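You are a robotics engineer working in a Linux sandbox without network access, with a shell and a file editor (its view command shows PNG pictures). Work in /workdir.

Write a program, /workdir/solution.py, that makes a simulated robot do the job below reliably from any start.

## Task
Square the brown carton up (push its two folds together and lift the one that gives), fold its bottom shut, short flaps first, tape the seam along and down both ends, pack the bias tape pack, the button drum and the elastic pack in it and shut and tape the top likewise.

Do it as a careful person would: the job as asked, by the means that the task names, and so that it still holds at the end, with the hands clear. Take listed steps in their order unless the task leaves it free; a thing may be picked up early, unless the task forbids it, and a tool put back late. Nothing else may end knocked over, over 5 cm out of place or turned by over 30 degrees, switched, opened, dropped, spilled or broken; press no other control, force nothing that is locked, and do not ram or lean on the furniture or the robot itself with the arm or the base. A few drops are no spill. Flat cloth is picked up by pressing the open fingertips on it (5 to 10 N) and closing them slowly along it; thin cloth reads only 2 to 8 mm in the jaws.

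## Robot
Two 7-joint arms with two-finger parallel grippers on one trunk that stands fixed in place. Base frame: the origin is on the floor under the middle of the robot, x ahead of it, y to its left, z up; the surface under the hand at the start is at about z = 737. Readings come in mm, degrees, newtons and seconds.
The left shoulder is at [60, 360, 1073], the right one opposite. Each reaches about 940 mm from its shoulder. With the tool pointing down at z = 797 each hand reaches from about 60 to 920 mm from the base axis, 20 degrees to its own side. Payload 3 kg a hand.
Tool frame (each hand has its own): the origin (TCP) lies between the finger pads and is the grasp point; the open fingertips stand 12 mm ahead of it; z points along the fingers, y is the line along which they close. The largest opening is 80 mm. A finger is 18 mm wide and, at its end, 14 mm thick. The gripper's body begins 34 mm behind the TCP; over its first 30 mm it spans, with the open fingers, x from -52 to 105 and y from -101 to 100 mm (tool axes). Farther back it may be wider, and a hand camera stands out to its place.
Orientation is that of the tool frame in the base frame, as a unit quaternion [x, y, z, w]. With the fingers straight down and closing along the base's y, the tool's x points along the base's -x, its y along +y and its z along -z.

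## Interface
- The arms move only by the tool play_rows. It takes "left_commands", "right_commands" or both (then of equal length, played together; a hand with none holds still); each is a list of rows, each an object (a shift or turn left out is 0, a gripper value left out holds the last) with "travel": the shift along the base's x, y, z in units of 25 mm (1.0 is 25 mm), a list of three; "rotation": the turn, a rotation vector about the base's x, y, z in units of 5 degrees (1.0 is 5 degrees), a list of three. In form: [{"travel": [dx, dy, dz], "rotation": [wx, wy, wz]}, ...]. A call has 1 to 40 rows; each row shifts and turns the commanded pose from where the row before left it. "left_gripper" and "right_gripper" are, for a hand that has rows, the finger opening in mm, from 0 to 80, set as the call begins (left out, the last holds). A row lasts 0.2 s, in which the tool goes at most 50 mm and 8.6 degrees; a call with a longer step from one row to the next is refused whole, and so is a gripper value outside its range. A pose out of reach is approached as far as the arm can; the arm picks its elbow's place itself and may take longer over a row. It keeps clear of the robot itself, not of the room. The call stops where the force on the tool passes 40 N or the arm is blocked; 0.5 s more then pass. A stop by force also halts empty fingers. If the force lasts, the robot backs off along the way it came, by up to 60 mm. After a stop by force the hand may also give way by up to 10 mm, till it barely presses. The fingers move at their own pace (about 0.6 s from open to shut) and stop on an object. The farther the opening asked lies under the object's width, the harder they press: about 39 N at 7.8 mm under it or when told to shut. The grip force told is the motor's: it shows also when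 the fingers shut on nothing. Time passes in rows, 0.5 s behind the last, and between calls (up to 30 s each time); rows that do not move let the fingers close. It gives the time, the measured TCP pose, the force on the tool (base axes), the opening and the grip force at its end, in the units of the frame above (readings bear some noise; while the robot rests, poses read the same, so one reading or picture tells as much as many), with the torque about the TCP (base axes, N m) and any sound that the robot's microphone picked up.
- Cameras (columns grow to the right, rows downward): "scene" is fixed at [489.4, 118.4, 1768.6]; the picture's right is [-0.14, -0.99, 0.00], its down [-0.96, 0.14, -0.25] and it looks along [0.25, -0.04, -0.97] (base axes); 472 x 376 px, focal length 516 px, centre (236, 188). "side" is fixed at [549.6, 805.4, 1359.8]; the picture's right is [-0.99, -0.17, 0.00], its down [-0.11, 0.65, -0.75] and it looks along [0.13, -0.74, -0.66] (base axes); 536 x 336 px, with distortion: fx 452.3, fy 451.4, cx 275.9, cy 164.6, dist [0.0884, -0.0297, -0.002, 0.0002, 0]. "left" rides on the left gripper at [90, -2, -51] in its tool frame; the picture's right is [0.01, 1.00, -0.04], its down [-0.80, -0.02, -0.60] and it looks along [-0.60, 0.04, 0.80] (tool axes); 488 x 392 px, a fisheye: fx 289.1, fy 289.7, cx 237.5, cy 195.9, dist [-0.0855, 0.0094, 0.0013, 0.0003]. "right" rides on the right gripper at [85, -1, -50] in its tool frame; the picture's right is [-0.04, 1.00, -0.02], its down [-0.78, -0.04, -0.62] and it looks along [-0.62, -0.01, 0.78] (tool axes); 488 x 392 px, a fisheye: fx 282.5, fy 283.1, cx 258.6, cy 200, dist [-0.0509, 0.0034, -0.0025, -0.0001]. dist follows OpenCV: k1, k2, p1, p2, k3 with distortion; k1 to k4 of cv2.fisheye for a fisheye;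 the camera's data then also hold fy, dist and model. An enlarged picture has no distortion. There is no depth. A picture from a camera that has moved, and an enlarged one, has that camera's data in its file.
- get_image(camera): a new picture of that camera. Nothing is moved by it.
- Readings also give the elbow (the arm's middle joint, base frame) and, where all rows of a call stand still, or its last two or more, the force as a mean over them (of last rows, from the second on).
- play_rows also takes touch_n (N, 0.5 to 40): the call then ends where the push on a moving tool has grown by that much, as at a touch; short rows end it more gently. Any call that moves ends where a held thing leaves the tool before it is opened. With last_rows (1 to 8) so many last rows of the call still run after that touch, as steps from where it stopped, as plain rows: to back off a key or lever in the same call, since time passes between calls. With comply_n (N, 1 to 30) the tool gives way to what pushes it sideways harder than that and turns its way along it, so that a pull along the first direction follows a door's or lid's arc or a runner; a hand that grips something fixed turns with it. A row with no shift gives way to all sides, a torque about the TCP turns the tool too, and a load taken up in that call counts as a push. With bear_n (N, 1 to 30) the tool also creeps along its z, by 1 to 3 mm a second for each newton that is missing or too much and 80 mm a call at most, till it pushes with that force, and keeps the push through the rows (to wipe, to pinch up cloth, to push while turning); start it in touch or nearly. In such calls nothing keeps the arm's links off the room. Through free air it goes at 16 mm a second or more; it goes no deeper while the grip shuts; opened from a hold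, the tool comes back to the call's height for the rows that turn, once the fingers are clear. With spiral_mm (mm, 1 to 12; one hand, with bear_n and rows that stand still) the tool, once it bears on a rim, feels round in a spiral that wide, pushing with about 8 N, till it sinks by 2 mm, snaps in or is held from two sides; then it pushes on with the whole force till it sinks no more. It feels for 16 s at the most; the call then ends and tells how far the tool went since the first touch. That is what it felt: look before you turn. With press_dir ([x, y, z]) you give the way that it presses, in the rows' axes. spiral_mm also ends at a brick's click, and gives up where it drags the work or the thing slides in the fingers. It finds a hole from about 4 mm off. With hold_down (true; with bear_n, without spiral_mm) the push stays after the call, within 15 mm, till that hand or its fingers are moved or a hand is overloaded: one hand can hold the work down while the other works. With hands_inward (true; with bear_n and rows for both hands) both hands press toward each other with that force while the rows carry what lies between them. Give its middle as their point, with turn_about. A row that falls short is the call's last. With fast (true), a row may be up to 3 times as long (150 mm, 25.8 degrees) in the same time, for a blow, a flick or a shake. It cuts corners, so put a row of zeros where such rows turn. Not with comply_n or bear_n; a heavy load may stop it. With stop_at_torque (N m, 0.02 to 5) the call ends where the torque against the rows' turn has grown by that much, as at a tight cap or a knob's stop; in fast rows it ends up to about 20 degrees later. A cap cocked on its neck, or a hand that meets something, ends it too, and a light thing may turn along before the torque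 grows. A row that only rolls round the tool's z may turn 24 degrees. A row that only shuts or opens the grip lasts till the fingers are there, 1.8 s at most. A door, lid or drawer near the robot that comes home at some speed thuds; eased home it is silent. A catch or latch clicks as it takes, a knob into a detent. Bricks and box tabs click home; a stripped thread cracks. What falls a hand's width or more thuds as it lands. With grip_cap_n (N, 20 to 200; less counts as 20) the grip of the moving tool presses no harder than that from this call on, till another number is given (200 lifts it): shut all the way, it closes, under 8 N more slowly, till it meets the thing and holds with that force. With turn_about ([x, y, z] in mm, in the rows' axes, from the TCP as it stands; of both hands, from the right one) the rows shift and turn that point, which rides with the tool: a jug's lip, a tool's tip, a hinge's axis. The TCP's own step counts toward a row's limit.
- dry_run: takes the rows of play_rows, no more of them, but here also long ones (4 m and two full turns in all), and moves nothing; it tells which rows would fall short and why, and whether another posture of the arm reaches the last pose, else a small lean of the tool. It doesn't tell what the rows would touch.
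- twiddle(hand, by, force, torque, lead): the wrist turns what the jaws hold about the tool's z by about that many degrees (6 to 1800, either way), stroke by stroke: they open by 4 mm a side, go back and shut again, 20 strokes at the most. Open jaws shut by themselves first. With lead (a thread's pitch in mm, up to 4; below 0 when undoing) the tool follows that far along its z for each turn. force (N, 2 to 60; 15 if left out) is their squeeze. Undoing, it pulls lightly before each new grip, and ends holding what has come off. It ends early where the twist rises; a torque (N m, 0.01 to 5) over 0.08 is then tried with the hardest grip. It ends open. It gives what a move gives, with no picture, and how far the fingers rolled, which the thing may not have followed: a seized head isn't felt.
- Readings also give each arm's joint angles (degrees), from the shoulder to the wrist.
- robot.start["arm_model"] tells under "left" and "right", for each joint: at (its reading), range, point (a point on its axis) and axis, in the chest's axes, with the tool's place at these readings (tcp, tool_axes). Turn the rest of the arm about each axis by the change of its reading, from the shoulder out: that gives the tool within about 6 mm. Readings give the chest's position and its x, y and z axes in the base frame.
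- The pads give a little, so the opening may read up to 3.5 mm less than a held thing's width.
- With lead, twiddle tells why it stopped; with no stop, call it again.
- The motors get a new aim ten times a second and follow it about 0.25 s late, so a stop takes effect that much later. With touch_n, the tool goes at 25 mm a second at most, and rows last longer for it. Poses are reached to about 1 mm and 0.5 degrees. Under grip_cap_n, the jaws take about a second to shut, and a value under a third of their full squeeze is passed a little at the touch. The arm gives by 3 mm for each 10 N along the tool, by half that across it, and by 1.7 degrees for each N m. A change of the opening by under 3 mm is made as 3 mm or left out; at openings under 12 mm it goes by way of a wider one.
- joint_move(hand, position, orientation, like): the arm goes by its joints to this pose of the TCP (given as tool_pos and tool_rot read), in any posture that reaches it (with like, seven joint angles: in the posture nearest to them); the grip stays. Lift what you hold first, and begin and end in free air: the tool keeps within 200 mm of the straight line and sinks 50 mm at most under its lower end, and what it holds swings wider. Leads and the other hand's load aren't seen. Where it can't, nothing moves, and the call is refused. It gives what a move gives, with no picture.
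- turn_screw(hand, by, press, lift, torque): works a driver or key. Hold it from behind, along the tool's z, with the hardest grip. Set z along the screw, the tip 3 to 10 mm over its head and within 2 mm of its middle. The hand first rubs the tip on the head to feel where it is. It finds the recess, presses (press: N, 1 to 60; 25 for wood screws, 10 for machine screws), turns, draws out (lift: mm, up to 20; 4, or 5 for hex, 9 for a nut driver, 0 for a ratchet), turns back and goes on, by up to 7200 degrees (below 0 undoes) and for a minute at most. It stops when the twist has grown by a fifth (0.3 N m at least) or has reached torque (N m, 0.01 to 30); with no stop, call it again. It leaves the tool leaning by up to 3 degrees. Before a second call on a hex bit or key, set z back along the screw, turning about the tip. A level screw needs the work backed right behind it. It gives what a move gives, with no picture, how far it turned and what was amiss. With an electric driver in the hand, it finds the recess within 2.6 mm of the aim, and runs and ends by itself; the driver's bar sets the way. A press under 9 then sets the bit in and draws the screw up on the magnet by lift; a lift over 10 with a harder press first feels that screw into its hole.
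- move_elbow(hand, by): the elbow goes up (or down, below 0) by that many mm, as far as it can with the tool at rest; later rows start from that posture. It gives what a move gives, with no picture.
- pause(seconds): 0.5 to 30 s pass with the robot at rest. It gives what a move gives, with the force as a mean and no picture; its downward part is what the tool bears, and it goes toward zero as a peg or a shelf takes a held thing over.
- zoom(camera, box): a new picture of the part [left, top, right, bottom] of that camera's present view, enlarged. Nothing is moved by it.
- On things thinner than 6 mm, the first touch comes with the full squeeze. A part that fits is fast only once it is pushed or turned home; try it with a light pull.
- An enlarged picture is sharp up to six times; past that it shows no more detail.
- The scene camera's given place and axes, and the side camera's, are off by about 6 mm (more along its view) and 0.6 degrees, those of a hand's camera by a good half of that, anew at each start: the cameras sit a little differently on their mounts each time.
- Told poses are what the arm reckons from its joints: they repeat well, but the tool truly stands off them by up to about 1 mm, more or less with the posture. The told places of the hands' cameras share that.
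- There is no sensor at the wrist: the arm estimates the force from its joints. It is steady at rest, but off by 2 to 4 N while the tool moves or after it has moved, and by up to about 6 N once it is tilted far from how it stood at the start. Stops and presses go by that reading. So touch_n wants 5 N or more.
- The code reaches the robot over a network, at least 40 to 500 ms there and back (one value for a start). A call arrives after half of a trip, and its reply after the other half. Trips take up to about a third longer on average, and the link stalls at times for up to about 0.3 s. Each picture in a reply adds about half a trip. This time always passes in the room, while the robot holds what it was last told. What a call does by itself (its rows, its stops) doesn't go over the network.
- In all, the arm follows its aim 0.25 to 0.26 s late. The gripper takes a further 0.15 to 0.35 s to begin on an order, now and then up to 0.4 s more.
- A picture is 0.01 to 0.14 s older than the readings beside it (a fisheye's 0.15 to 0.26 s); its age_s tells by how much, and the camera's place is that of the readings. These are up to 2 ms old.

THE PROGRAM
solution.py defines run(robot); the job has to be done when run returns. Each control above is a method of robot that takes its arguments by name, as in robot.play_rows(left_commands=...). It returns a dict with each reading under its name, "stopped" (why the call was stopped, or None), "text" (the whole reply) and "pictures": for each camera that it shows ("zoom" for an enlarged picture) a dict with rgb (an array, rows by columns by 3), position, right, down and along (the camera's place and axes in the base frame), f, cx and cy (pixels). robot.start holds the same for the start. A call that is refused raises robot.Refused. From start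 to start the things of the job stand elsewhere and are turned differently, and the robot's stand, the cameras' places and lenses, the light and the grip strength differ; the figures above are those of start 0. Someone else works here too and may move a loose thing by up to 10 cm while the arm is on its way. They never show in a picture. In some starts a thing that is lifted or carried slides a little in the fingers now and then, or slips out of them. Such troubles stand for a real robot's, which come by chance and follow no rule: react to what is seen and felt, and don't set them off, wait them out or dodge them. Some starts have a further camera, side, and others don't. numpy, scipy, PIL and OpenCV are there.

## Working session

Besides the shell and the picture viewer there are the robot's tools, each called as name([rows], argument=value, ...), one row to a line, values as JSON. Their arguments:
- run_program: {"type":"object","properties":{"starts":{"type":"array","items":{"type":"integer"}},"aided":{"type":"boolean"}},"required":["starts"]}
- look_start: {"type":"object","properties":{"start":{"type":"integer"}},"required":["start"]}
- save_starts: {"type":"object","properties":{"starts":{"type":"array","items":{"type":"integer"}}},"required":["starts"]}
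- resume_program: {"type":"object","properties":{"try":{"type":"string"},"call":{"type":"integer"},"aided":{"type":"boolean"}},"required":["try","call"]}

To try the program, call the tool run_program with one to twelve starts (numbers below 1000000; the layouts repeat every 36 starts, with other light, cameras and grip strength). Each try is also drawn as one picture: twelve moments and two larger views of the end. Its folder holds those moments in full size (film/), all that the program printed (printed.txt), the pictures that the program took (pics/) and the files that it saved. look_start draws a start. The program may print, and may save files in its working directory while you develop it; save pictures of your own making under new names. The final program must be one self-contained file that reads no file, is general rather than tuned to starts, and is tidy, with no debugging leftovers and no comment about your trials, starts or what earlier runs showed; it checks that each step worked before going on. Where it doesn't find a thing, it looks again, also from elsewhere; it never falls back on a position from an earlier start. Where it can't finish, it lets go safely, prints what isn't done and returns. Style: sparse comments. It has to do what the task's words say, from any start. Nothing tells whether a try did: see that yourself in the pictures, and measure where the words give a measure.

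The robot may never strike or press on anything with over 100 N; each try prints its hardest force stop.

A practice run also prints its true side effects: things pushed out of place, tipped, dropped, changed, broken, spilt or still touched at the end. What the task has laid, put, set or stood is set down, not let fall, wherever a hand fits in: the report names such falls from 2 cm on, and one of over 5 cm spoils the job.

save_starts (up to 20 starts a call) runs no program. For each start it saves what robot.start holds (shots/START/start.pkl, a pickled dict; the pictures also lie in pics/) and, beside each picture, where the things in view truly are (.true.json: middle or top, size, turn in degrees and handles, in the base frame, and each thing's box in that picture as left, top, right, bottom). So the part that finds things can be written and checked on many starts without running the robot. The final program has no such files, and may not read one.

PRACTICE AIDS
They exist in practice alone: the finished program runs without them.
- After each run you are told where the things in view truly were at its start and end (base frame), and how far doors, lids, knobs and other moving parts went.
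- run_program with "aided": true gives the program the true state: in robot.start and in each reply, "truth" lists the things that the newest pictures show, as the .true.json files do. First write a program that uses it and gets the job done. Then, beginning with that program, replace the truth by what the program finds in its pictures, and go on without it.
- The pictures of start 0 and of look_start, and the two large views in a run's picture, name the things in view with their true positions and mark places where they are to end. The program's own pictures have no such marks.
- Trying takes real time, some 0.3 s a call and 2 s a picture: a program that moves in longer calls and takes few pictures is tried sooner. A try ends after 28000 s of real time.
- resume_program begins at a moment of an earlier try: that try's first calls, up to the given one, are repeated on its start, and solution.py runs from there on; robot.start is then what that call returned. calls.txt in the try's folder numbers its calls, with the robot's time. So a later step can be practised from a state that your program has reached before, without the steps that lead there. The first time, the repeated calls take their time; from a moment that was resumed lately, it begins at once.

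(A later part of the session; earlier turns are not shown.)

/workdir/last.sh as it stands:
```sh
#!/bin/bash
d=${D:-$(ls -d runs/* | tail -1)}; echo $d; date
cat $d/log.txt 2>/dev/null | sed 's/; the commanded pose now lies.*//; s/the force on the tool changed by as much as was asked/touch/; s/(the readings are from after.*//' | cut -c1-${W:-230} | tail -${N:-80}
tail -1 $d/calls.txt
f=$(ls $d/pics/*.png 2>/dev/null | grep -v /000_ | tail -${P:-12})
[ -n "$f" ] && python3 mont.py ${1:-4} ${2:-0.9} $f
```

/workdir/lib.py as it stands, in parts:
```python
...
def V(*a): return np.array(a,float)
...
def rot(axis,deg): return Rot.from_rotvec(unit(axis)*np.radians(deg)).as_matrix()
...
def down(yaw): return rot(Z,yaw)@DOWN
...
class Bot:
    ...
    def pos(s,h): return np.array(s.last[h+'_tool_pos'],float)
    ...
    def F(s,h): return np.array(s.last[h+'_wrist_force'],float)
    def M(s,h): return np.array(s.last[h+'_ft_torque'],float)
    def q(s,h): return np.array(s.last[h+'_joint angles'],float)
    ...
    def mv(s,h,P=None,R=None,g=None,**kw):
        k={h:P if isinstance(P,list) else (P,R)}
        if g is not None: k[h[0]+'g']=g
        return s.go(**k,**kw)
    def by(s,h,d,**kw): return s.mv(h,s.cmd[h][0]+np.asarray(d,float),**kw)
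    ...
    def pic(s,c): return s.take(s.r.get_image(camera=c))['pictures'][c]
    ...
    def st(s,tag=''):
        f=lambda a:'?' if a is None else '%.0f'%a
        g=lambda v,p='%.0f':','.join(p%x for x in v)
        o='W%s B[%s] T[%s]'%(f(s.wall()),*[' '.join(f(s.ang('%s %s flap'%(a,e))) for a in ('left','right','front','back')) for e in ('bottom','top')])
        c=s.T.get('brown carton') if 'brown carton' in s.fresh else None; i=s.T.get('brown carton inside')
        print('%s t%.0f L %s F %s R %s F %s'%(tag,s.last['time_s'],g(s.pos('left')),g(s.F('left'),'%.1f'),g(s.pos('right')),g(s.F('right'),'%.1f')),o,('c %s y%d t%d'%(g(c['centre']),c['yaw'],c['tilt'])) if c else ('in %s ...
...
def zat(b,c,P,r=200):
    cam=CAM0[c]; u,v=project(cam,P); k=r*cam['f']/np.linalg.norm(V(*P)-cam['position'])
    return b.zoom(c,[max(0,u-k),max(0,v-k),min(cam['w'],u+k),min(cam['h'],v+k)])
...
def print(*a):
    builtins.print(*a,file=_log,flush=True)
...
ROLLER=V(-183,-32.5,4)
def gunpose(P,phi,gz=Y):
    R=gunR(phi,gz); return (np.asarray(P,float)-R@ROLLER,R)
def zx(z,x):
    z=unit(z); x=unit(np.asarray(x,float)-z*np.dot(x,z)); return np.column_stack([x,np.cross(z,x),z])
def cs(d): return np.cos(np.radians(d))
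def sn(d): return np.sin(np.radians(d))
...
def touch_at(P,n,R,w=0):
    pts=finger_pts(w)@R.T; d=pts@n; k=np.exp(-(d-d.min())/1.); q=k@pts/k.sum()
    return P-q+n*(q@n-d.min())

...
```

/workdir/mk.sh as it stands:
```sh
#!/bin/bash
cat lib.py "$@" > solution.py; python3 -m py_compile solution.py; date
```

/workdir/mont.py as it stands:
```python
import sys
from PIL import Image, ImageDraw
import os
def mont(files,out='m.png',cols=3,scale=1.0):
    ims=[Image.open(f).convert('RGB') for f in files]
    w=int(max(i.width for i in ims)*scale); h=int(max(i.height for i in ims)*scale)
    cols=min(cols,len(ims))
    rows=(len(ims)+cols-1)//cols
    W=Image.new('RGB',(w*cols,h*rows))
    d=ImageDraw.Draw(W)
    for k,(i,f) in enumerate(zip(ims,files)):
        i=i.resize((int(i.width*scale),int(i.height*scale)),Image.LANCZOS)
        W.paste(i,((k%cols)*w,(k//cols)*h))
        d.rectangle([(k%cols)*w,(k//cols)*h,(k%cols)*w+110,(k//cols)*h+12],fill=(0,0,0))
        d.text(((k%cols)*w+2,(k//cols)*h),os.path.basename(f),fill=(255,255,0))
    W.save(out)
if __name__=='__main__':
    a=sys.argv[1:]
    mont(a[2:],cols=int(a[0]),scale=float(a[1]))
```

resume_program(try="015_start0", call=82, aided=true)

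```text
start 0: the program ran to its end; ended at 148 s after 31 calls; force stops 0; side effects: post carton front bottom is still touched; post carton back bottom is still touched; picture: runs/019_start0/film.png
truly, at the start (base frame, mm): brown carton middle [676.0, 270.0, 739.0], turned -92.0 degrees; bias tape pack middle [707.0, -217.0, 765.0], turned -46.0 degrees; brown carton inside top [631.0, 272.0, 816.0], turned -92.0 degrees; button drum middle [677.0, -121.0, 766.0], turned -99.0 degrees; elastic pack middle [766.0, -140.0, 764.0], turned 176.0 degrees; brown carton left bottom flap middle [592.0, 309.0, 745.0], turned to 0.0 degrees (shut 90.0, open 0.0); brown carton front bottom flap middle [587.0, 274.0, 739.0], turned to 0.0 degrees (shut 90.0, open 0.0); brown carton left wall middle [677.0, 305.0, 745.0], turned to 2.0 degrees (shut 90.0, open 0.0); brown carton back bottom flap middle [581.0, 124.0, 748.0], turned to 0.0 degrees (shut 90.0, open 0.0); brown carton right bottom flap middle [583.0, 89.0, 741.0], turned to -0.0 degrees (shut 90.0, open 0.0); brown carton back wall middle [669.0, 120.0, 748.0], turned to 178.0 degrees (shut 90.0, open 0.0); brown carton left top flap middle [762.0, 301.0, 745.0], turned to 0.0 degrees (shut 90.0, open 0.0); brown carton front top flap middle [765.0, 266.0, 739.0], turned to 0.0 degrees (shut 90.0, open 0.0); order board middle [725.0, -175.0, 743.0], turned -99.0 degrees; brown carton right wall middle [668.0, 85.0, 741.0], turned to 2.0 degrees (shut 90.0, open 0.0); small yellow t-shirt middle [645.0, -415.0, 790.0], its own corners (two of the hem, then the upper outer ends) [[634.0, -493.0, 760.0], [640.0, -421.0, 760.0], [752.0, -387.0, 760.0], [559.0, -453.0, 760.0]], the middle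 of its top edge [685.0, -337.0, 764.0], 20% lying open
truly, at the end (base frame, mm): brown carton middle [393.0, 253.0, 866.0], turned -94.0 degrees; bias tape pack middle [712.0, -230.0, 765.0], turned -41.0 degrees; brown carton inside top [470.0, 247.0, 910.0], turned -94.0 degrees; button drum middle [674.0, -138.0, 766.0], turned -94.0 degrees; elastic pack middle [764.0, -150.0, 764.0], turned -179.0 degrees; brown carton front bottom flap middle [431.0, 249.0, 917.0], turned to 89.6 degrees (shut 90.0, open 0.0); brown carton right bottom flap middle [466.0, 172.0, 911.0], turned to 89.7 degrees (shut 90.0, open 0.0); brown carton back bottom flap middle [515.0, 240.0, 937.0], turned to 56.9 degrees (shut 90.0, open 0.0); brown carton left bottom flap middle [474.0, 319.0, 914.0], turned to 89.7 degrees (shut 90.0, open 0.0); brown carton left wall middle [477.0, 358.0, 868.0], turned to 89.0 degrees (shut 90.0, open 0.0); brown carton right wall middle [463.0, 135.0, 863.0], turned to 89.0 degrees (shut 90.0, open 0.0); brown carton back wall middle [547.0, 240.0, 866.0], turned to 91.0 degrees (shut 90.0, open 0.0); brown carton front top flap middle [394.0, 254.0, 777.0], turned to 0.5 degrees (shut 90.0, open 0.0); brown carton right top flap middle [463.0, 137.0, 778.0], turned to 0.1 degrees (shut 90.0, open 0.0); brown carton left top flap middle [478.0, 360.0, 783.0], turned to -0.0 degrees (shut 90.0, open 0.0); red tape gun middle [816.0, 498.0, 766.0], turned 12.0 degrees
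truly, parts that move: brown carton left bottom flap turns from 90 (shut) to 0 (open) degrees: 0 at the start, 0 to 90.2 on the way, 89.7 at the end; brown carton front bottom flap turns from 90 (shut) to 0 (open) degrees: 0 at the start, 0 to 89.6 on the way, 89.6 at the end; brown carton left wall turns from 90 (shut) to 0 (open) degrees: 2 at the start, 2 to 89 on the way, 89 at the end; brown carton back bottom flap turns from 90 (shut) to 0 (open) degrees: 0 at the start, 0 to 64.9 on the way, 56.9 at the end; brown carton right bottom flap turns from 90 (shut) to 0 (open) degrees: -0 at the start, -0 to 90.2 on the way, 89.7 at the end; brown carton back wall turns from 90 (shut) to 0 (open) degrees: 178 at the start, 91 to 178 on the way, 91 at the end; brown carton left top flap turns from 90 (shut) to 0 (open) degrees: 0 at the start, 0 to 0 on the way, -0 at the end; brown carton front top flap turns from 90 (shut) to 0 (open) degrees: 0 at the start, -0.3 to 1.1 on the way, 0.5 at the end
```

```bash
cd /workdir && ./last.sh 4 0.8
```

```text
runs/019_start0
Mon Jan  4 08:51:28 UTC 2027
jm [-26.7  22.3  -0.  115.1  69.7 107.7  39.5] [-27.2  22.3   0.5 115.2  69.8 107.6  39.4] None
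grip t120 L 578,218,975 F 4.9,-1.4,0.6 R 463,121,924 F 1.7,0.6,3.0 W89 B[90 90 0 -0] T[-0 0 0 1] c 424,126,864 y-90 t90
3.3
15 t122 L 563,218,973 F 7.4,-1.6,4.1 R 463,121,924 F 0.8,0.4,3.2 W89 B[90 90 0 14] T[-0 0 0 1] c 424,126,864 y-90 t90
30 t123 L 549,218,967 F 6.9,-0.6,4.4 R 463,121,924 F 0.9,0.4,3.0 W89 B[90 90 0 29] T[-0 0 0 1] c 424,126,864 y-90 t90
45 t124 L 536,218,958 F 7.8,-0.9,6.2 R 463,121,924 F 1.0,0.4,3.1 W89 B[90 90 0 44] T[-0 0 0 1] c 424,126,864 y-90 t90
55 t125 L 529,218,949 F 6.3,-1.7,6.0 R 463,121,924 F 1.6,0.5,2.9 W89 B[90 90 0 54] T[-0 0 0 1] c 424,126,864 y-90 t90
65 t126 L 524,218,940 F 4.3,-2.0,7.4 R 464,121,924 F 2.3,0.7,3.0 W89 B[90 90 0 64] T[-0 0 -0 1] c 425,126,864 y-90 t90
right up t128 L 524,218,940 F 4.4,-1.8,7.2 R 464,124,1033 F 0.9,-0.3,-1.9 W89 B[88 88 0 64] T[-0 0 -0 1] c 425,126,864 y-90 t90
moved t131 L 481,333,940 F 5.6,-4.7,1.7 R 464,124,1034 F 0.8,-0.3,-1.7 W89 B[88 88 0 64] T[-0 0 -0 1] c 382,240,864 y-90 t90
moved t131 L 481,333,940 F 5.6,-4.7,1.7 R 464,124,1034 F 0.8,-0.3,-1.7 W89 B[88 88 0 64] T[-0 ? -0 ?] c 382,240,864 y-90 t90
near t134 L 481,334,940 F 4.7,-3.7,4.1 R 344,204,981 F 2.2,1.4,0.6 W89 B[88 88 0 64] T[-0 ? 0 ?] c 382,241,864 y-90 t90
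15 t136 L 482,334,940 F 7.8,-2.5,3.9 R 371,210,983 F -2.8,-2.4,0.8 W88 B[87 89 12 65] T[-0 ? 0 ?] c 385,242,864 y-89 t90
30 t137 L 483,336,940 F 9.9,0.4,2.7 R 384,211,980 F -4.9,-2.4,1.0 W88 B[87 89 21 65] T[-0 ? 0 ?] c 387,243,864 y-88 t90
45 t138 L 483,337,940 F 9.2,2.1,2.3 R 397,211,972 F -3.0,-4.0,4.4 W88 B[88 89 38 65] T[-0 ? 0 ?] c 387,243,864 y-88 t90
60 t139 L 483,336,940 F 7.7,1.9,2.4 R 408,212,960 F -2.5,-2.5,2.2 W88 B[89 89 56 65] T[-0 ? 1 ?] c 387,243,864 y-88 t90
75 t140 L 482,335,940 F 7.0,0.0,3.0 R 415,212,947 F -1.4,-1.9,4.7 W88 B[89 89 72 65] T[-0 ? 1 ?] c 386,243,864 y-88 t90
90 t141 L 482,335,940 F 8.2,-0.6,2.0 R 440,213,932 F -2.8,0.5,2.1 W87 B[90 90 89 65] T[-0 ? 0 ?] c 387,243,864 y-88 t90
press t142 L 482,335,940 F 9.4,-0.8,-0.2 R 439,212,931 F -3.5,-1.4,7.4 W87 B[90 90 90 65] T[-0 ? 0 ?] c 387,243,864 y-88 t90
rel t148 L 501,381,964 F 5.8,-2.6,0.6 R 442,214,932 F 4.2,3.8,10.3 W89 B[90 90 90 57] T[-0 ? 0 ?] c 393,252,866 y-94 t90
113 147.7 s get_image
```

View /workdir/m.png

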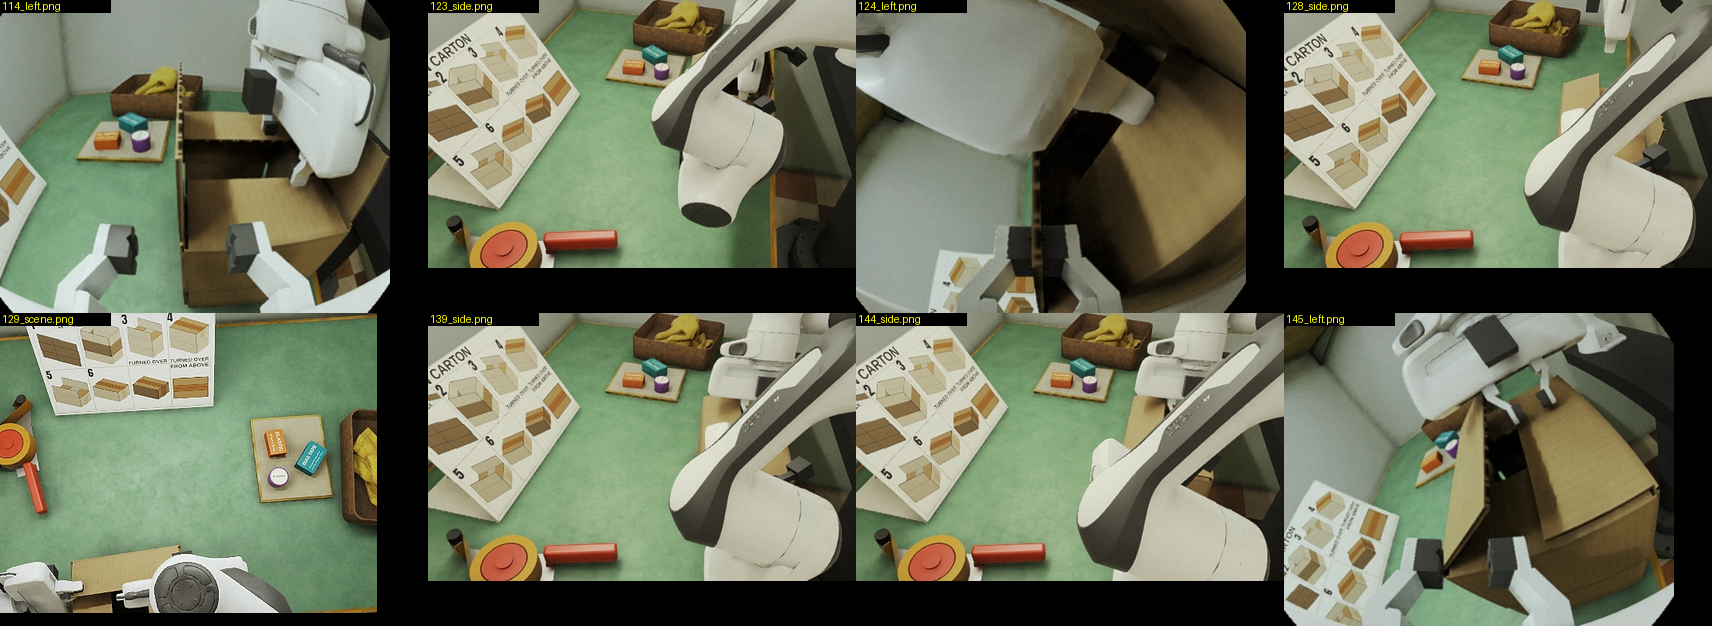

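```bash
cd /workdir && grep -E " 13[01]\." runs/019_start0/calls.txt; cat > exp/e14.py <<'EOF'
def run(robot):
    b=Bot(robot); c=V(458,240,910); u=-Y; v=X
    def B(a,bb,w): return c+u*a+v*bb+Z*w
    def edge(a,at=-93,r=60,off=0):
        d=Z*cs(a)-v*sn(a); return B(at,77,4)+d*r+(v*cs(a)+Z*sn(a))*off,zx(u,d)
    RH=zx(-Z*cs(25)-u*sn(25),u)
    def hold(vv,w,at=30): return touch_at(B(at,vv,w),Z,RH),RH
    def near(a,r=58): return hold(-77+r*sn(a)-2*cs(a)+27,4+r*cs(a)+2*sn(a))
    b.mv('right',*hold(-68,105),g=54); b.mv('right',*hold(-68,62),step=15); b.st('near'); b.pic('right')
    for a in (0,15,30,45,62):
        b.mv('right',*near(a),step=8); b.st(a)
    b.pic('right')
    b.mv('left',g=12,still=4); b.st('open'); b.mv('left',*edge(65,-140),step=15); b.st('rel'); b.pic('left')
    for w in (20,8,2,-2):
        b.mv('right',*hold(0,w),step=5); b.st(w)
    b.pic('left'); b.pic('right')
    b.mv('left',B(-230,77,120)); 
    R=down(12); P=V(816,498,737+33)+rot(Z,12)@V(-42,-18,0)
    b.mv('left',P+Z*120,R,g=50); b.mv('left',P,step=20); b.mv('left',g=0,still=5); print(b.w('left'))
    b.mv('left',P+Z*150,step=25); b.mv('left',V(600,480,1060),down(0),step=25)
    b.mv('left',*gunpose(B(-160,0,-50),95,X),step=25,turn=6); b.st('ready'); b.pic('side'); b.pic('left'); b.pic('right'); b.st('ready'); print(b.q('left'),b.q('right'))
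    for t in b.T.values():
        if 'wall' in t['name'] or 'tape' in t['name']: print(t)
EOF
./mk.sh exp/e14.py
```

```text
97 130.7 s play_rows
98 130.7 s get_image
99 130.9 s get_image
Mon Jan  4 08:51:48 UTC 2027
```

resume_program(try="019_start0", call=97, aided=true)

```text
start 0: the program ran to its end; ended at 171 s after 28 calls; force stops 0; side effects: post carton back bottom is still touched; post carton front bottom is still touched; tape gun is still touched; picture: runs/020_start0/film.png
truly, at the start (base frame, mm): brown carton middle [676.0, 270.0, 739.0], turned -92.0 degrees; bias tape pack middle [707.0, -217.0, 765.0], turned -46.0 degrees; brown carton inside top [631.0, 272.0, 816.0], turned -92.0 degrees; button drum middle [677.0, -121.0, 766.0], turned -99.0 degrees; elastic pack middle [766.0, -140.0, 764.0], turned 176.0 degrees; brown carton left bottom flap middle [592.0, 309.0, 745.0], turned to 0.0 degrees (shut 90.0, open 0.0); brown carton front bottom flap middle [587.0, 274.0, 739.0], turned to 0.0 degrees (shut 90.0, open 0.0); brown carton left wall middle [677.0, 305.0, 745.0], turned to 2.0 degrees (shut 90.0, open 0.0); brown carton back bottom flap middle [581.0, 124.0, 748.0], turned to 0.0 degrees (shut 90.0, open 0.0); brown carton right bottom flap middle [583.0, 89.0, 741.0], turned to -0.0 degrees (shut 90.0, open 0.0); brown carton back wall middle [669.0, 120.0, 748.0], turned to 178.0 degrees (shut 90.0, open 0.0); brown carton left top flap middle [762.0, 301.0, 745.0], turned to 0.0 degrees (shut 90.0, open 0.0); brown carton front top flap middle [765.0, 266.0, 739.0], turned to 0.0 degrees (shut 90.0, open 0.0); order board middle [725.0, -175.0, 743.0], turned -99.0 degrees; brown carton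 right wall middle [668.0, 85.0, 741.0], turned to 2.0 degrees (shut 90.0, open 0.0); small yellow t-shirt middle [645.0, -415.0, 790.0], its own corners (two of the hem, then the upper outer ends) [[634.0, -493.0, 760.0], [640.0, -421.0, 760.0], [752.0, -387.0, 760.0], [559.0, -453.0, 760.0]], the middle of its top edge [685.0, -337.0, 764.0], 20% lying open
truly, at the end (base frame, mm): brown carton middle [386.0, 241.0, 864.0], turned -86.0 degrees; bias tape pack middle [712.0, -230.0, 765.0], turned -41.0 degrees; brown carton inside top [463.0, 246.0, 908.0], turned -86.0 degrees; button drum middle [674.0, -138.0, 766.0], turned -94.0 degrees; elastic pack middle [764.0, -150.0, 764.0], turned -179.0 degrees; brown carton right bottom flap middle [467.0, 173.0, 911.0], turned to 89.7 degrees (shut 90.0, open 0.0); brown carton front bottom flap middle [424.0, 243.0, 914.0], turned to 90.0 degrees (shut 90.0, open 0.0); brown carton back bottom flap middle [501.0, 249.0, 914.0], turned to 90.0 degrees (shut 90.0, open 0.0); red tape gun middle [460.0, 460.0, 994.0], turned -88.0 degrees; brown carton right wall middle [470.0, 135.0, 864.0], turned to 90.2 degrees (shut 90.0, open 0.0); brown carton left bottom flap middle [459.0, 320.0, 911.0], turned to 89.7 degrees (shut 90.0, open 0.0); brown carton back wall middle [540.0, 251.0, 864.0], turned to 89.8 degrees (shut 90.0, open 0.0); brown carton left wall middle [456.0, 358.0, 864.0], turned to 90.2 degrees (shut 90.0, open 0.0); brown carton right top flap middle [470.0, 135.0, 779.0], turned to 0.1 degrees (shut 90.0, open 0.0); brown carton back top flap middle [539.0, 251.0, 775.0], turned to 0.3 degrees (shut 90.0, open 0.0); brown carton left top flap middle [456.0, 358.0, 779.0], turned to -0.0 degrees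 (shut 90.0, open 0.0)
truly, parts that move: brown carton left bottom flap turns from 90 (shut) to 0 (open) degrees: 0 at the start, 0 to 90.2 on the way, 89.7 at the end; brown carton front bottom flap turns from 90 (shut) to 0 (open) degrees: 0 at the start, 0 to 90 on the way, 90 at the end; brown carton left wall turns from 90 (shut) to 0 (open) degrees: 2 at the start, 2 to 90.3 on the way, 90.2 at the end; brown carton back bottom flap turns from 90 (shut) to 0 (open) degrees: 0 at the start, 0 to 90 on the way, 90 at the end; brown carton right bottom flap turns from 90 (shut) to 0 (open) degrees: -0 at the start, -0 to 90.2 on the way, 89.7 at the end; brown carton back wall turns from 90 (shut) to 0 (open) degrees: 178 at the start, 89.7 to 178 on the way, 89.8 at the end; brown carton left top flap turns from 90 (shut) to 0 (open) degrees: 0 at the start, 0 to 0 on the way, -0 at the end; brown carton front top flap turns from 90 (shut) to 0 (open) degrees: 0 at the start, -0.2 to 1.2 on the way, 1 at the end
```

```bash
cd /workdir && ./last.sh 4 0.8
```

```text
runs/020_start0
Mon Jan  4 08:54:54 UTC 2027
near t135 L 482,333,940 F 5.3,-3.6,1.2 R 390,214,987 F 2.6,1.1,-1.2 W89 B[88 88 0 64] T[-0 0 -0 1] c 382,241,864 y-90 t90
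0 t136 L 482,333,940 F 5.1,-3.4,1.3 R 406,214,987 F 1.6,-0.7,-0.4 W89 B[88 88 0 64] T[-0 0 -0 1] c 382,241,864 y-90 t90
15 t137 L 482,334,940 F 8.9,-3.6,2.3 R 420,214,986 F -2.4,-1.7,1.5 W89 B[88 88 10 65] T[-0 0 -0 1] c 384,240,864 y-89 t90
30 t138 L 482,334,940 F 9.2,-3.9,1.7 R 434,214,983 F -2.0,-0.3,5.6 W89 B[88 89 23 65] T[-0 0 -0 1] c 385,240,864 y-89 t90
45 t139 L 482,334,940 F 7.7,-3.8,2.6 R 448,214,975 F -1.0,1.2,5.2 W89 B[88 89 39 65] T[-0 0 0 1] c 385,240,864 y-89 t90
62 t140 L 481,334,940 F 6.4,-2.7,3.4 R 459,214,962 F 1.8,1.3,5.8 W89 B[88 89 57 65] T[-0 0 0 0] c 384,240,864 y-89 t90
open t146 L 482,334,941 F 5.7,-0.5,4.2 R 459,214,961 F 1.9,1.1,5.0 W89 B[88 88 57 60] T[-0 0 ? 0] c 384,240,864 y-89 t90
rel t148 L 480,381,938 F 4.6,-1.8,0.6 R 460,214,961 F 2.8,1.8,4.7 W90 B[88 88 55 61] T[-0 0 ? 0] c 386,241,864 y-86 t90
20 t150 L 480,380,938 F 4.5,-1.9,0.7 R 460,214,952 F 3.1,1.8,11.9 W90 B[88 88 64 68] T[-0 0 1 0] c 386,241,864 y-86 t90
8 t151 L 480,380,938 F 4.6,-1.9,0.7 R 460,214,941 F 4.6,0.5,11.9 W90 B[89 89 77 79] T[-0 0 1 0] c 386,241,864 y-86 t90
2 t152 L 480,380,938 F 4.5,-1.9,0.7 R 461,214,934 F 4.1,1.4,11.8 W90 B[90 89 86 86] T[-0 0 1 0] c 386,241,864 y-86 t90
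-2 t153 L 480,380,938 F 4.5,-1.9,0.7 R 461,214,930 F 4.0,1.3,13.0 W90 B[90 90 90 90] T[-0 0 1 0] c 386,241,864 y-86 t90
21.9
ready t171 L 463,447,1039 F 2.2,-1.4,-7.3 R 461,214,930 F 3.5,1.4,13.4 W90 B[90 90 90 90] T[? 0 1 0] c 386,241,864 y-86 t90
ready t171 L 463,447,1039 F 2.2,-1.4,-7.3 R 461,214,930 F 3.5,1.4,13.4 W90 B[90 90 90 90] T[-0 0 ? 0] c 386,241,864 y-86 t90
[  6.6  36.9 -16.3  89.7 -10.2 142.5 -23.2] [ 29.6  30.8  26.1 108.1   6.6  23.9 -45.1]
{'name': 'bias tape pack', 'centre': [712.0, -230.0, 765.0], 'size': [75.0, 48.0, 32.0], 'yaw': -41.0, 'tilt': 0, 'foot_top_z': [749.0, 781.0]}
{'name': 'brown carton left wall', 'centre': [456.0, 358.0, 864.0], 'moves': 'turns', 'axis': [0.0, 0.0, 1.0], 'pivot': [531.0, 361.0, 864.0], 'now': 90.2, 'shut_open': [90.0, 0.0]}
{'name': 'brown carton back wall', 'centre': [540.0, 251.0, 864.0], 'moves': 'turns', 'axis': [0.0, 0.0, 1.0], 'pivot': [545.0, 142.0, 864.0], 'now': 89.8, 'shut_open': [90.0, 0.0]}
{'name': 'brown carton right wall', 'centre': [470.0, 135.0, 864.0], 'moves': 'turns', 'axis': [0.0, 0.0, 1.0], 'pivot': [395.0, 131.0, 864.0], 'now': 90.2, 'shut_open': [90.0, 0.0]}
{'name': 'red tape gun', 'centre': [460.0, 461.0, 994.0], 'size': [307.0, 125.0, 58.0], 'yaw': -85.0, 'tilt': 90, 'foot_top_z': [835.0, 1153.0], 'handles': [[460.0, 452.0, 1089.0]]}
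125 170.9 s get_image
```

View /workdir/m.png

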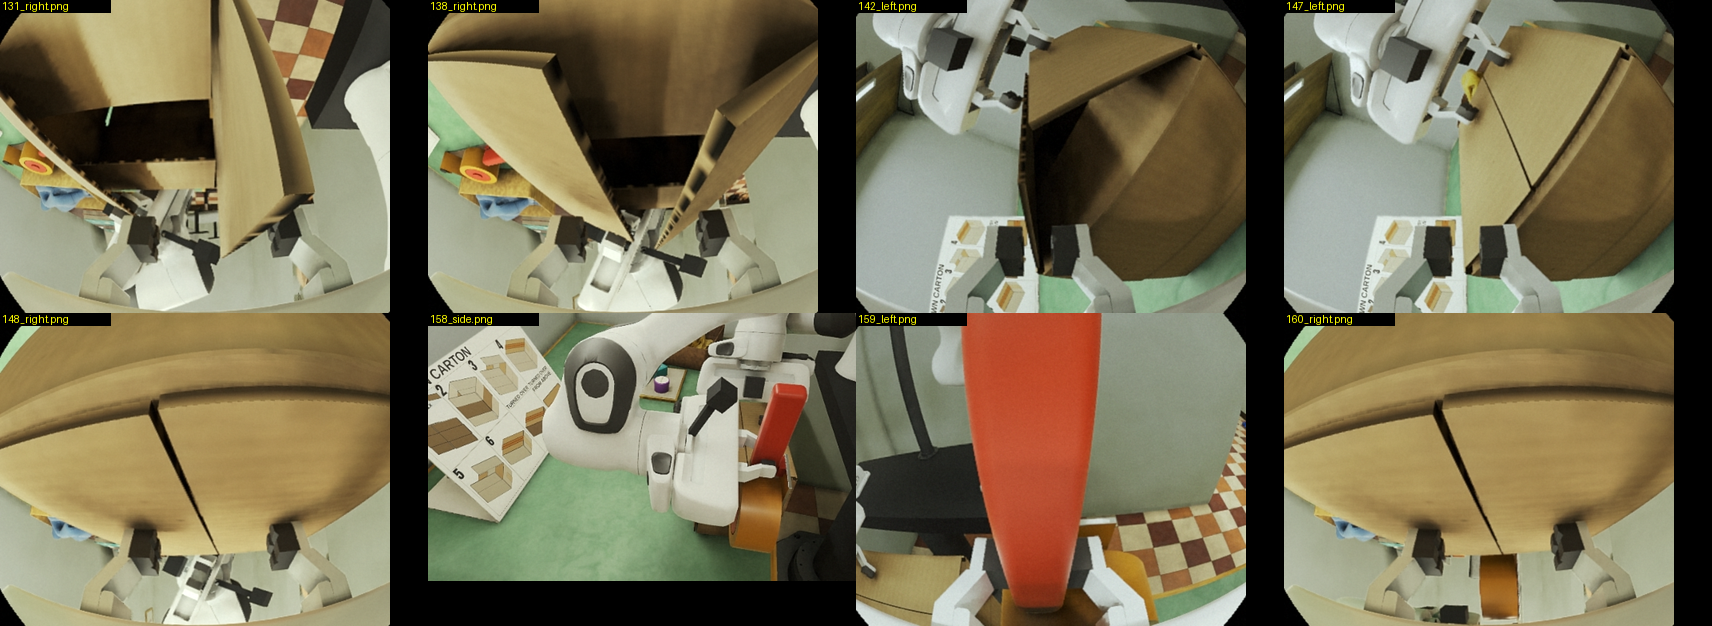

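```bash
cd /workdir && cat > exp/e15.py <<'EOF'
def run(robot):
    b=Bot(robot); c=V(463,246.5,910); u=rot(Z,-86.3)@X; v=np.cross(Z,u)
    def B(a,bb,w): return c+u*a+v*bb+Z*w
    A=np.array([u,v,Z])
    def st(t):
        print(t,'roller',A@(b.pos('left')+b.R('left')@ROLLER-c),'F',A@b.F('left'),'FR',A@b.F('right'),b.w('left'))
    def g(a,w,phi): return gunpose(B(a,0,w),phi,v)
    b.mv('right',V(459,214,920),step=3); b.st('hold')
    b.mv('left',*g(-135,-50,95),step=10,still=2); st('near')
    for a in (-127,-124,-121,-118):
        b.mv('left',*g(a,-50,95),step=3,still=2); st(a)
    zat(b,'side',B(-114,0,-30),130); b.st('')
    for p in ((-119,-35,95),(-119,-15,95),(-119,3,93),(-117,10,91),(-110,13,90),(-90,13,90),(-70,13,90)):
        b.mv('left',*g(*p),step=5,still=2); st(p)
    zat(b,'side',B(-114,0,-30),130); b.st(''); print(b.fresh); b.pic('right'); b.pic('side'); zat(b,'scene',B(-114,0,-30),130)
EOF
./mk.sh exp/e15.py
```

```text
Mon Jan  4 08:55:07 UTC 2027
```

resume_program(try="020_start0", call=125, aided=true)

```text
start 0: the program ran to its end; ended at 192 s after 18 calls; force stops 0; side effects: post carton back bottom is still touched; post carton front bottom is still touched; tape gun is still touched; picture: runs/021_start0/film.png
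truly, at the start (base frame, mm): brown carton middle [676.0, 270.0, 739.0], turned -92.0 degrees; bias tape pack middle [707.0, -217.0, 765.0], turned -46.0 degrees; brown carton inside top [631.0, 272.0, 816.0], turned -92.0 degrees; button drum middle [677.0, -121.0, 766.0], turned -99.0 degrees; elastic pack middle [766.0, -140.0, 764.0], turned 176.0 degrees; brown carton left bottom flap middle [592.0, 309.0, 745.0], turned to 0.0 degrees (shut 90.0, open 0.0); brown carton front bottom flap middle [587.0, 274.0, 739.0], turned to 0.0 degrees (shut 90.0, open 0.0); brown carton left wall middle [677.0, 305.0, 745.0], turned to 2.0 degrees (shut 90.0, open 0.0); brown carton back bottom flap middle [581.0, 124.0, 748.0], turned to 0.0 degrees (shut 90.0, open 0.0); brown carton right bottom flap middle [583.0, 89.0, 741.0], turned to -0.0 degrees (shut 90.0, open 0.0); brown carton back wall middle [669.0, 120.0, 748.0], turned to 178.0 degrees (shut 90.0, open 0.0); brown carton left top flap middle [762.0, 301.0, 745.0], turned to 0.0 degrees (shut 90.0, open 0.0); brown carton front top flap middle [765.0, 266.0, 739.0], turned to 0.0 degrees (shut 90.0, open 0.0); order board middle [725.0, -175.0, 743.0], turned -99.0 degrees; brown carton right wall middle [668.0, 85.0, 741.0], turned to 2.0 degrees (shut 90.0, open 0.0); small yellow t-shirt middle [645.0, -415.0, 790.0], its own corners (two of the hem, then the upper outer ends) [[634.0, -493.0, 760.0], [640.0, -421.0, 760.0], [752.0, -387.0, 760.0], [559.0, -453.0, 760.0]], the middle of its top edge [685.0, -337.0, 764.0], 20% lying open
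truly, at the end (base frame, mm): brown carton middle [386.0, 241.0, 864.0], turned -86.0 degrees; bias tape pack middle [712.0, -230.0, 765.0], turned -41.0 degrees; brown carton inside top [463.0, 246.0, 908.0], turned -86.0 degrees; button drum middle [674.0, -138.0, 766.0], turned -94.0 degrees; elastic pack middle [764.0, -150.0, 764.0], turned -179.0 degrees; brown carton right bottom flap middle [467.0, 173.0, 910.0], turned to 90.0 degrees (shut 90.0, open 0.0); brown carton front bottom flap middle [424.0, 243.0, 914.0], turned to 90.3 degrees (shut 90.0, open 0.0); brown carton back bottom flap middle [501.0, 249.0, 914.0], turned to 90.3 degrees (shut 90.0, open 0.0); red tape gun middle [454.0, 378.0, 1071.0], turned 94.0 degrees; brown carton right wall middle [470.0, 135.0, 864.0], turned to 90.2 degrees (shut 90.0, open 0.0); brown carton left bottom flap middle [458.0, 320.0, 910.0], turned to 90.0 degrees (shut 90.0, open 0.0); brown carton back wall middle [539.0, 251.0, 864.0], turned to 89.8 degrees (shut 90.0, open 0.0); brown carton left wall middle [456.0, 358.0, 864.0], turned to 90.2 degrees (shut 90.0, open 0.0); brown carton right top flap middle [470.0, 135.0, 779.0], turned to 0.1 degrees (shut 90.0, open 0.0); brown carton front top flap middle [387.0, 241.0, 775.0], turned to 1.2 degrees (shut 90.0, open 0.0); brown carton back top flap middle [539.0, 251.0, 775.0], turned to 0.1 degrees (shut 90.0, open 0.0)
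truly, parts that move: brown carton left bottom flap turns from 90 (shut) to 0 (open) degrees: 0 at the start, 0 to 90 on the way, 90 at the end; brown carton front bottom flap turns from 90 (shut) to 0 (open) degrees: 0 at the start, 0 to 90.3 on the way, 90.3 at the end; brown carton left wall turns from 90 (shut) to 0 (open) degrees: 2 at the start, 2 to 90.3 on the way, 90.2 at the end; brown carton back bottom flap turns from 90 (shut) to 0 (open) degrees: 0 at the start, 0 to 90.3 on the way, 90.3 at the end; brown carton right bottom flap turns from 90 (shut) to 0 (open) degrees: -0 at the start, -0 to 90 on the way, 90 at the end; brown carton back wall turns from 90 (shut) to 0 (open) degrees: 178 at the start, 89.7 to 178 on the way, 89.8 at the end; brown carton left top flap turns from 90 (shut) to 0 (open) degrees: 0 at the start, 0 to 0 on the way, -0 at the end; brown carton front top flap turns from 90 (shut) to 0 (open) degrees: 0 at the start, -0.2 to 1.2 on the way, 1.2 at the end
```

```bash
cd /workdir && P=5 ./last.sh 3 1
```

```text
runs/021_start0
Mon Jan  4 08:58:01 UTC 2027
hold t172 L 462,447,1038 F 3.1,-0.9,-5.9 R 461,214,930 F 4.2,-3.2,30.2 W90 B[90 90 90 90] T[-0 0 ? 0] c 386,241,864 y-86 t90
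near roller [-134.8   -1.3  -50.3] F [ 1.1  2.9 -6.9] FR [ 3.1  4.1 29.6] 21.9
-127 roller [-127.1   -1.4  -50.7] F [ 1.1  2.6 -6.8] FR [ 3.3  4.  29.9] 21.9
-124 roller [-126.1   -1.5  -50.7] F [ 0.3  2.6 -9.1] FR [ 3.5  4.  29.9] 21.9
-121 roller [-126.    -1.8  -51.5] F [-1.4  2.7 -8.6] FR [ 3.4  3.9 30. ] 21.9
-118 roller [-125.    -1.7  -51.7] F [-4.4  3.6 -7.3] FR [ 3.5  3.9 29.9] 21.9
 t180 L 455,415,1039 F 3.3,4.6,-7.3 R 461,214,930 F 4.1,-3.2,29.9 W90 B[90 90 90 90] T[? 0 1 0] c 386,241,864 y-86 t90
   >> heard: rip
(-119, -35, 95) roller [-124.6   -1.   -36.3] F [-2.1  1.8 -8.6] FR [ 3.5  3.8 30. ] 21.9
   >> heard: rip
(-119, -15, 95) roller [-124.8   -0.7  -16.3] F [-0.8  1.4 -8.8] FR [ 3.6  3.9 30. ] 21.9
   >> heard: rip
(-119, 3, 93) roller [-124.7   -1.3    1.6] F [-1.6  1.7 -9.2] FR [ 3.5  3.9 30. ] 22.2
   >> heard: rip
(-117, 10, 91) roller [-120.7   -2.2   10.6] F [-3.4  1.9 -3.8] FR [ 3.3  4.1 29.8] 22.2
(-110, 13, 90) roller [-116.    -2.2   13.6] F [-3.1  2.7 -2.1] FR [ 3.3  3.9 29.9] 22.2
(-90, 13, 90) roller [-101.8   -2.7   14.8] F [-8.1  0.1  4.2] FR [ 3.4  3.9 29.7] 23.4
(-70, 13, 90) roller [-82.7  -2.5  14.9] F [-7.2  2.5  4.8] FR [ 3.3  3.8 29.8] 25.5
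 t192 L 459,351,1109 F 2.0,7.3,4.8 R 461,214,930 F 4.0,-3.0,29.8 W90 B[90 90 90 90] T[? 0 1 0] c 386,241,864 y-86 t90
{'bias tape pack', 'brown carton right wall', 'brown carton', 'brown carton back wall', 'brown carton right bottom flap', 'brown carton front bottom flap', 'brown carton back top flap', 'brown carton inside', 'red tape gun', 'brow
143 192.4 s zoom
```

View /workdir/m.png

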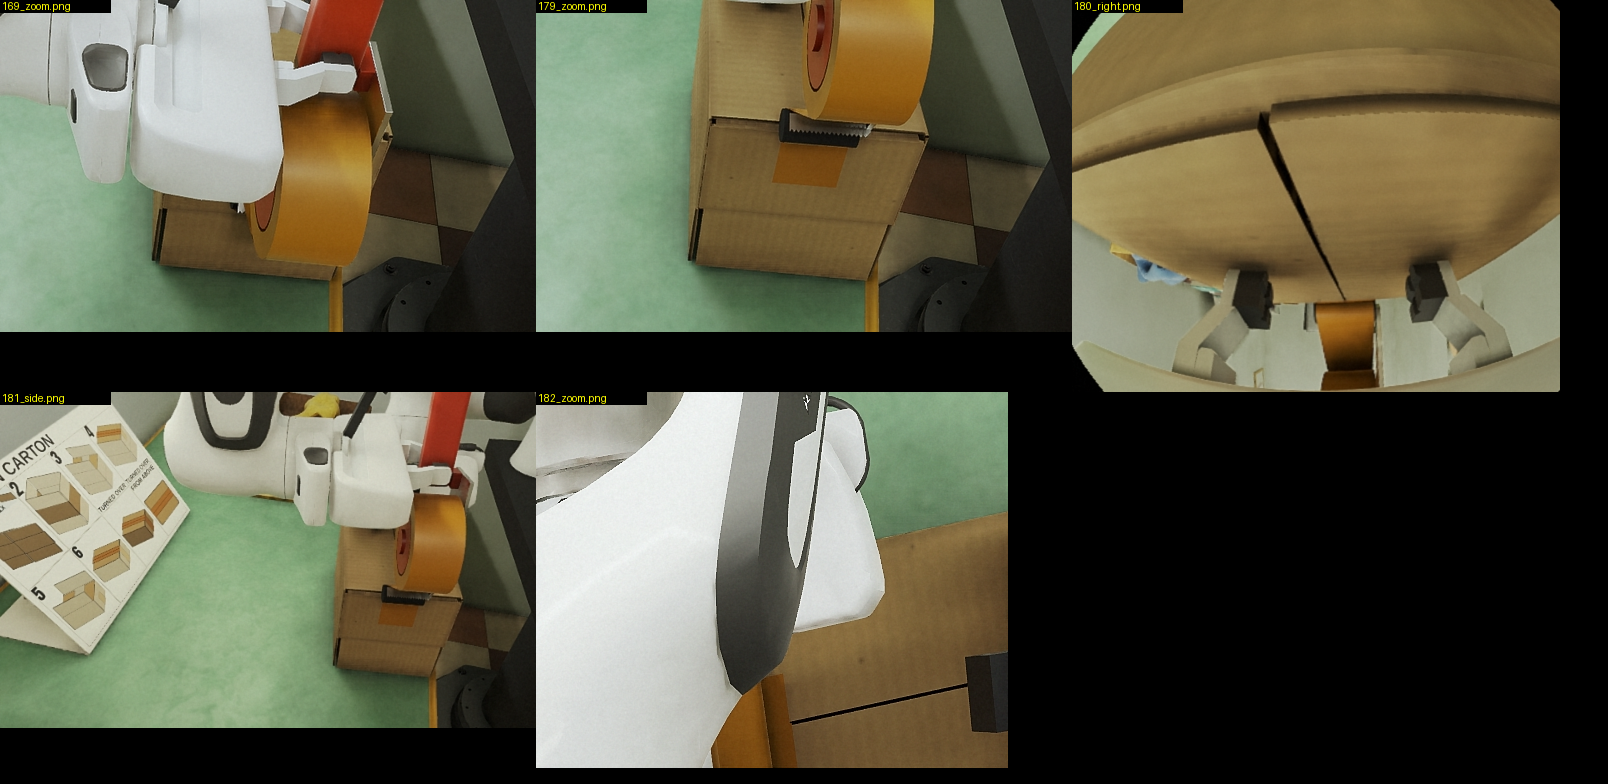

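```bash
cd /workdir && cat > exp/e15.py <<'EOF'
def run(robot):
    b=Bot(robot); c=V(463,246.5,910); u=rot(Z,-86.3)@X; v=np.cross(Z,u)
    def B(a,bb,w): return c+u*a+v*bb+Z*w
    A=np.array([u,v,Z])
    def st(t):
        print(t,'roller',A@(b.pos('left')+b.R('left')@ROLLER-c),'F',A@b.F('left'),'M%.2f'%(b.M('left')@v),'FR',A@b.F('right'),b.w('left'))
    def g(a,w,phi): return gunpose(B(a,0,w),phi,v)
    b.mv('right',V(459,214,924),step=3); b.st('hold')
    b.mv('left',*g(-135,-50,105),step=10,still=2); st('near')
    for p in ((-120,-50,105),(-120,-20,105),(-120,3,105),(-119,12,105),(-114,18,105),(-100,18,105),(-95,14,105),(-70,13,105),(-50,13,105)):
        b.mv('left',*g(*p),step=6,still=2); st(p)
    b.by('right',Z*30,step=15,g=54); b.st('off')
    RS=zx(-Z*cs(35)+v*sn(35),-v); P=touch_at(B(20,-56,6),Z,RS)
    b.mv('right',B(90,-70,60),RS,g=40); b.mv('right',P+Z*12,step=20); b.mv('right',P-Z*9,step=4); b.st('side'); b.pic('side')
    for p in ((-10,13,105),(40,13,100),(80,13,90),(108,14,80),(108,14,60),(110,15,38),(118,12,38),(121,4,38),(120,-10,36),(120,-30,34),(120,-50,34)):
        b.mv('left',*g(*p),step=8,turn=5,still=2); st(p)
    b.st(''); b.pic('side'); b.pic('right'); print(b.q('left'),b.q('right'))
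EOF
./mk.sh exp/e15.py
```

```text
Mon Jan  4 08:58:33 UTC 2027
```

resume_program(try="020_start0", call=125, aided=true)

```text
start 0: the program ran to its end; ended at 221 s after 29 calls; force stops 1, the hardest at 61 N; side effects: post carton front bottom is still touched; tape gun is still touched; picture: runs/022_start0/film.png
truly, at the start (base frame, mm): brown carton middle [676.0, 270.0, 739.0], turned -92.0 degrees; bias tape pack middle [707.0, -217.0, 765.0], turned -46.0 degrees; brown carton inside top [631.0, 272.0, 816.0], turned -92.0 degrees; button drum middle [677.0, -121.0, 766.0], turned -99.0 degrees; elastic pack middle [766.0, -140.0, 764.0], turned 176.0 degrees; brown carton left bottom flap middle [592.0, 309.0, 745.0], turned to 0.0 degrees (shut 90.0, open 0.0); brown carton front bottom flap middle [587.0, 274.0, 739.0], turned to 0.0 degrees (shut 90.0, open 0.0); brown carton left wall middle [677.0, 305.0, 745.0], turned to 2.0 degrees (shut 90.0, open 0.0); brown carton back bottom flap middle [581.0, 124.0, 748.0], turned to 0.0 degrees (shut 90.0, open 0.0); brown carton right bottom flap middle [583.0, 89.0, 741.0], turned to -0.0 degrees (shut 90.0, open 0.0); brown carton back wall middle [669.0, 120.0, 748.0], turned to 178.0 degrees (shut 90.0, open 0.0); brown carton left top flap middle [762.0, 301.0, 745.0], turned to 0.0 degrees (shut 90.0, open 0.0); brown carton front top flap middle [765.0, 266.0, 739.0], turned to 0.0 degrees (shut 90.0, open 0.0); order board middle [725.0, -175.0, 743.0], turned -99.0 degrees; brown carton right wall middle [668.0, 85.0, 741.0], turned to 2.0 degrees (shut 90.0, open 0.0); small yellow t-shirt middle [645.0, -415.0, 790.0], its own corners (two of the hem, then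 the upper outer ends) [[634.0, -493.0, 760.0], [640.0, -421.0, 760.0], [752.0, -387.0, 760.0], [559.0, -453.0, 760.0]], the middle of its top edge [685.0, -337.0, 764.0], 20% lying open
truly, at the end (base frame, mm): brown carton middle [387.0, 249.0, 864.0], turned -86.0 degrees; bias tape pack middle [712.0, -230.0, 765.0], turned -41.0 degrees; brown carton inside top [463.0, 254.0, 908.0], turned -86.0 degrees; button drum middle [674.0, -138.0, 766.0], turned -94.0 degrees; elastic pack middle [764.0, -150.0, 764.0], turned -179.0 degrees; brown carton front bottom flap middle [425.0, 251.0, 914.0], turned to 90.3 degrees (shut 90.0, open 0.0); red tape gun middle [478.0, 39.0, 980.0], turned 93.0 degrees; brown carton right bottom flap middle [468.0, 181.0, 910.0], turned to 90.0 degrees (shut 90.0, open 0.0); brown carton back bottom flap middle [502.0, 257.0, 914.0], turned to 90.3 degrees (shut 90.0, open 0.0); brown carton left bottom flap middle [459.0, 328.0, 910.0], turned to 90.0 degrees (shut 90.0, open 0.0); brown carton right wall middle [470.0, 143.0, 864.0], turned to 90.2 degrees (shut 90.0, open 0.0); brown carton back wall middle [540.0, 259.0, 864.0], turned to 89.8 degrees (shut 90.0, open 0.0); brown carton front top flap middle [387.0, 249.0, 775.0], turned to 0.2 degrees (shut 90.0, open 0.0); brown carton left wall middle [457.0, 366.0, 864.0], turned to 90.2 degrees (shut 90.0, open 0.0); brown carton right top flap middle [470.0, 143.0, 779.0], turned to 0.1 degrees (shut 90.0, open 0.0); brown carton back top flap middle [539.0, 259.0, 775.0], turned to 1.3 degrees (shut 90.0, open 0.0)
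truly, parts that move: brown carton left bottom flap turns from 90 (shut) to 0 (open) degrees: 0 at the start, 0 to 90 on the way, 90 at the end; brown carton front bottom flap turns from 90 (shut) to 0 (open) degrees: 0 at the start, 0 to 90.3 on the way, 90.3 at the end; brown carton left wall turns from 90 (shut) to 0 (open) degrees: 2 at the start, 2 to 90.2 on the way, 90.2 at the end; brown carton back bottom flap turns from 90 (shut) to 0 (open) degrees: 0 at the start, 0 to 90.3 on the way, 90.3 at the end; brown carton right bottom flap turns from 90 (shut) to 0 (open) degrees: -0 at the start, -0 to 90 on the way, 90 at the end; brown carton back wall turns from 90 (shut) to 0 (open) degrees: 178 at the start, 89.8 to 178 on the way, 89.8 at the end; brown carton left top flap turns from 90 (shut) to 0 (open) degrees: 0 at the start, 0 to 0 on the way, -0 at the end; brown carton front top flap turns from 90 (shut) to 0 (open) degrees: 0 at the start, 0 to 1.1 on the way, 0.2 at the end
```

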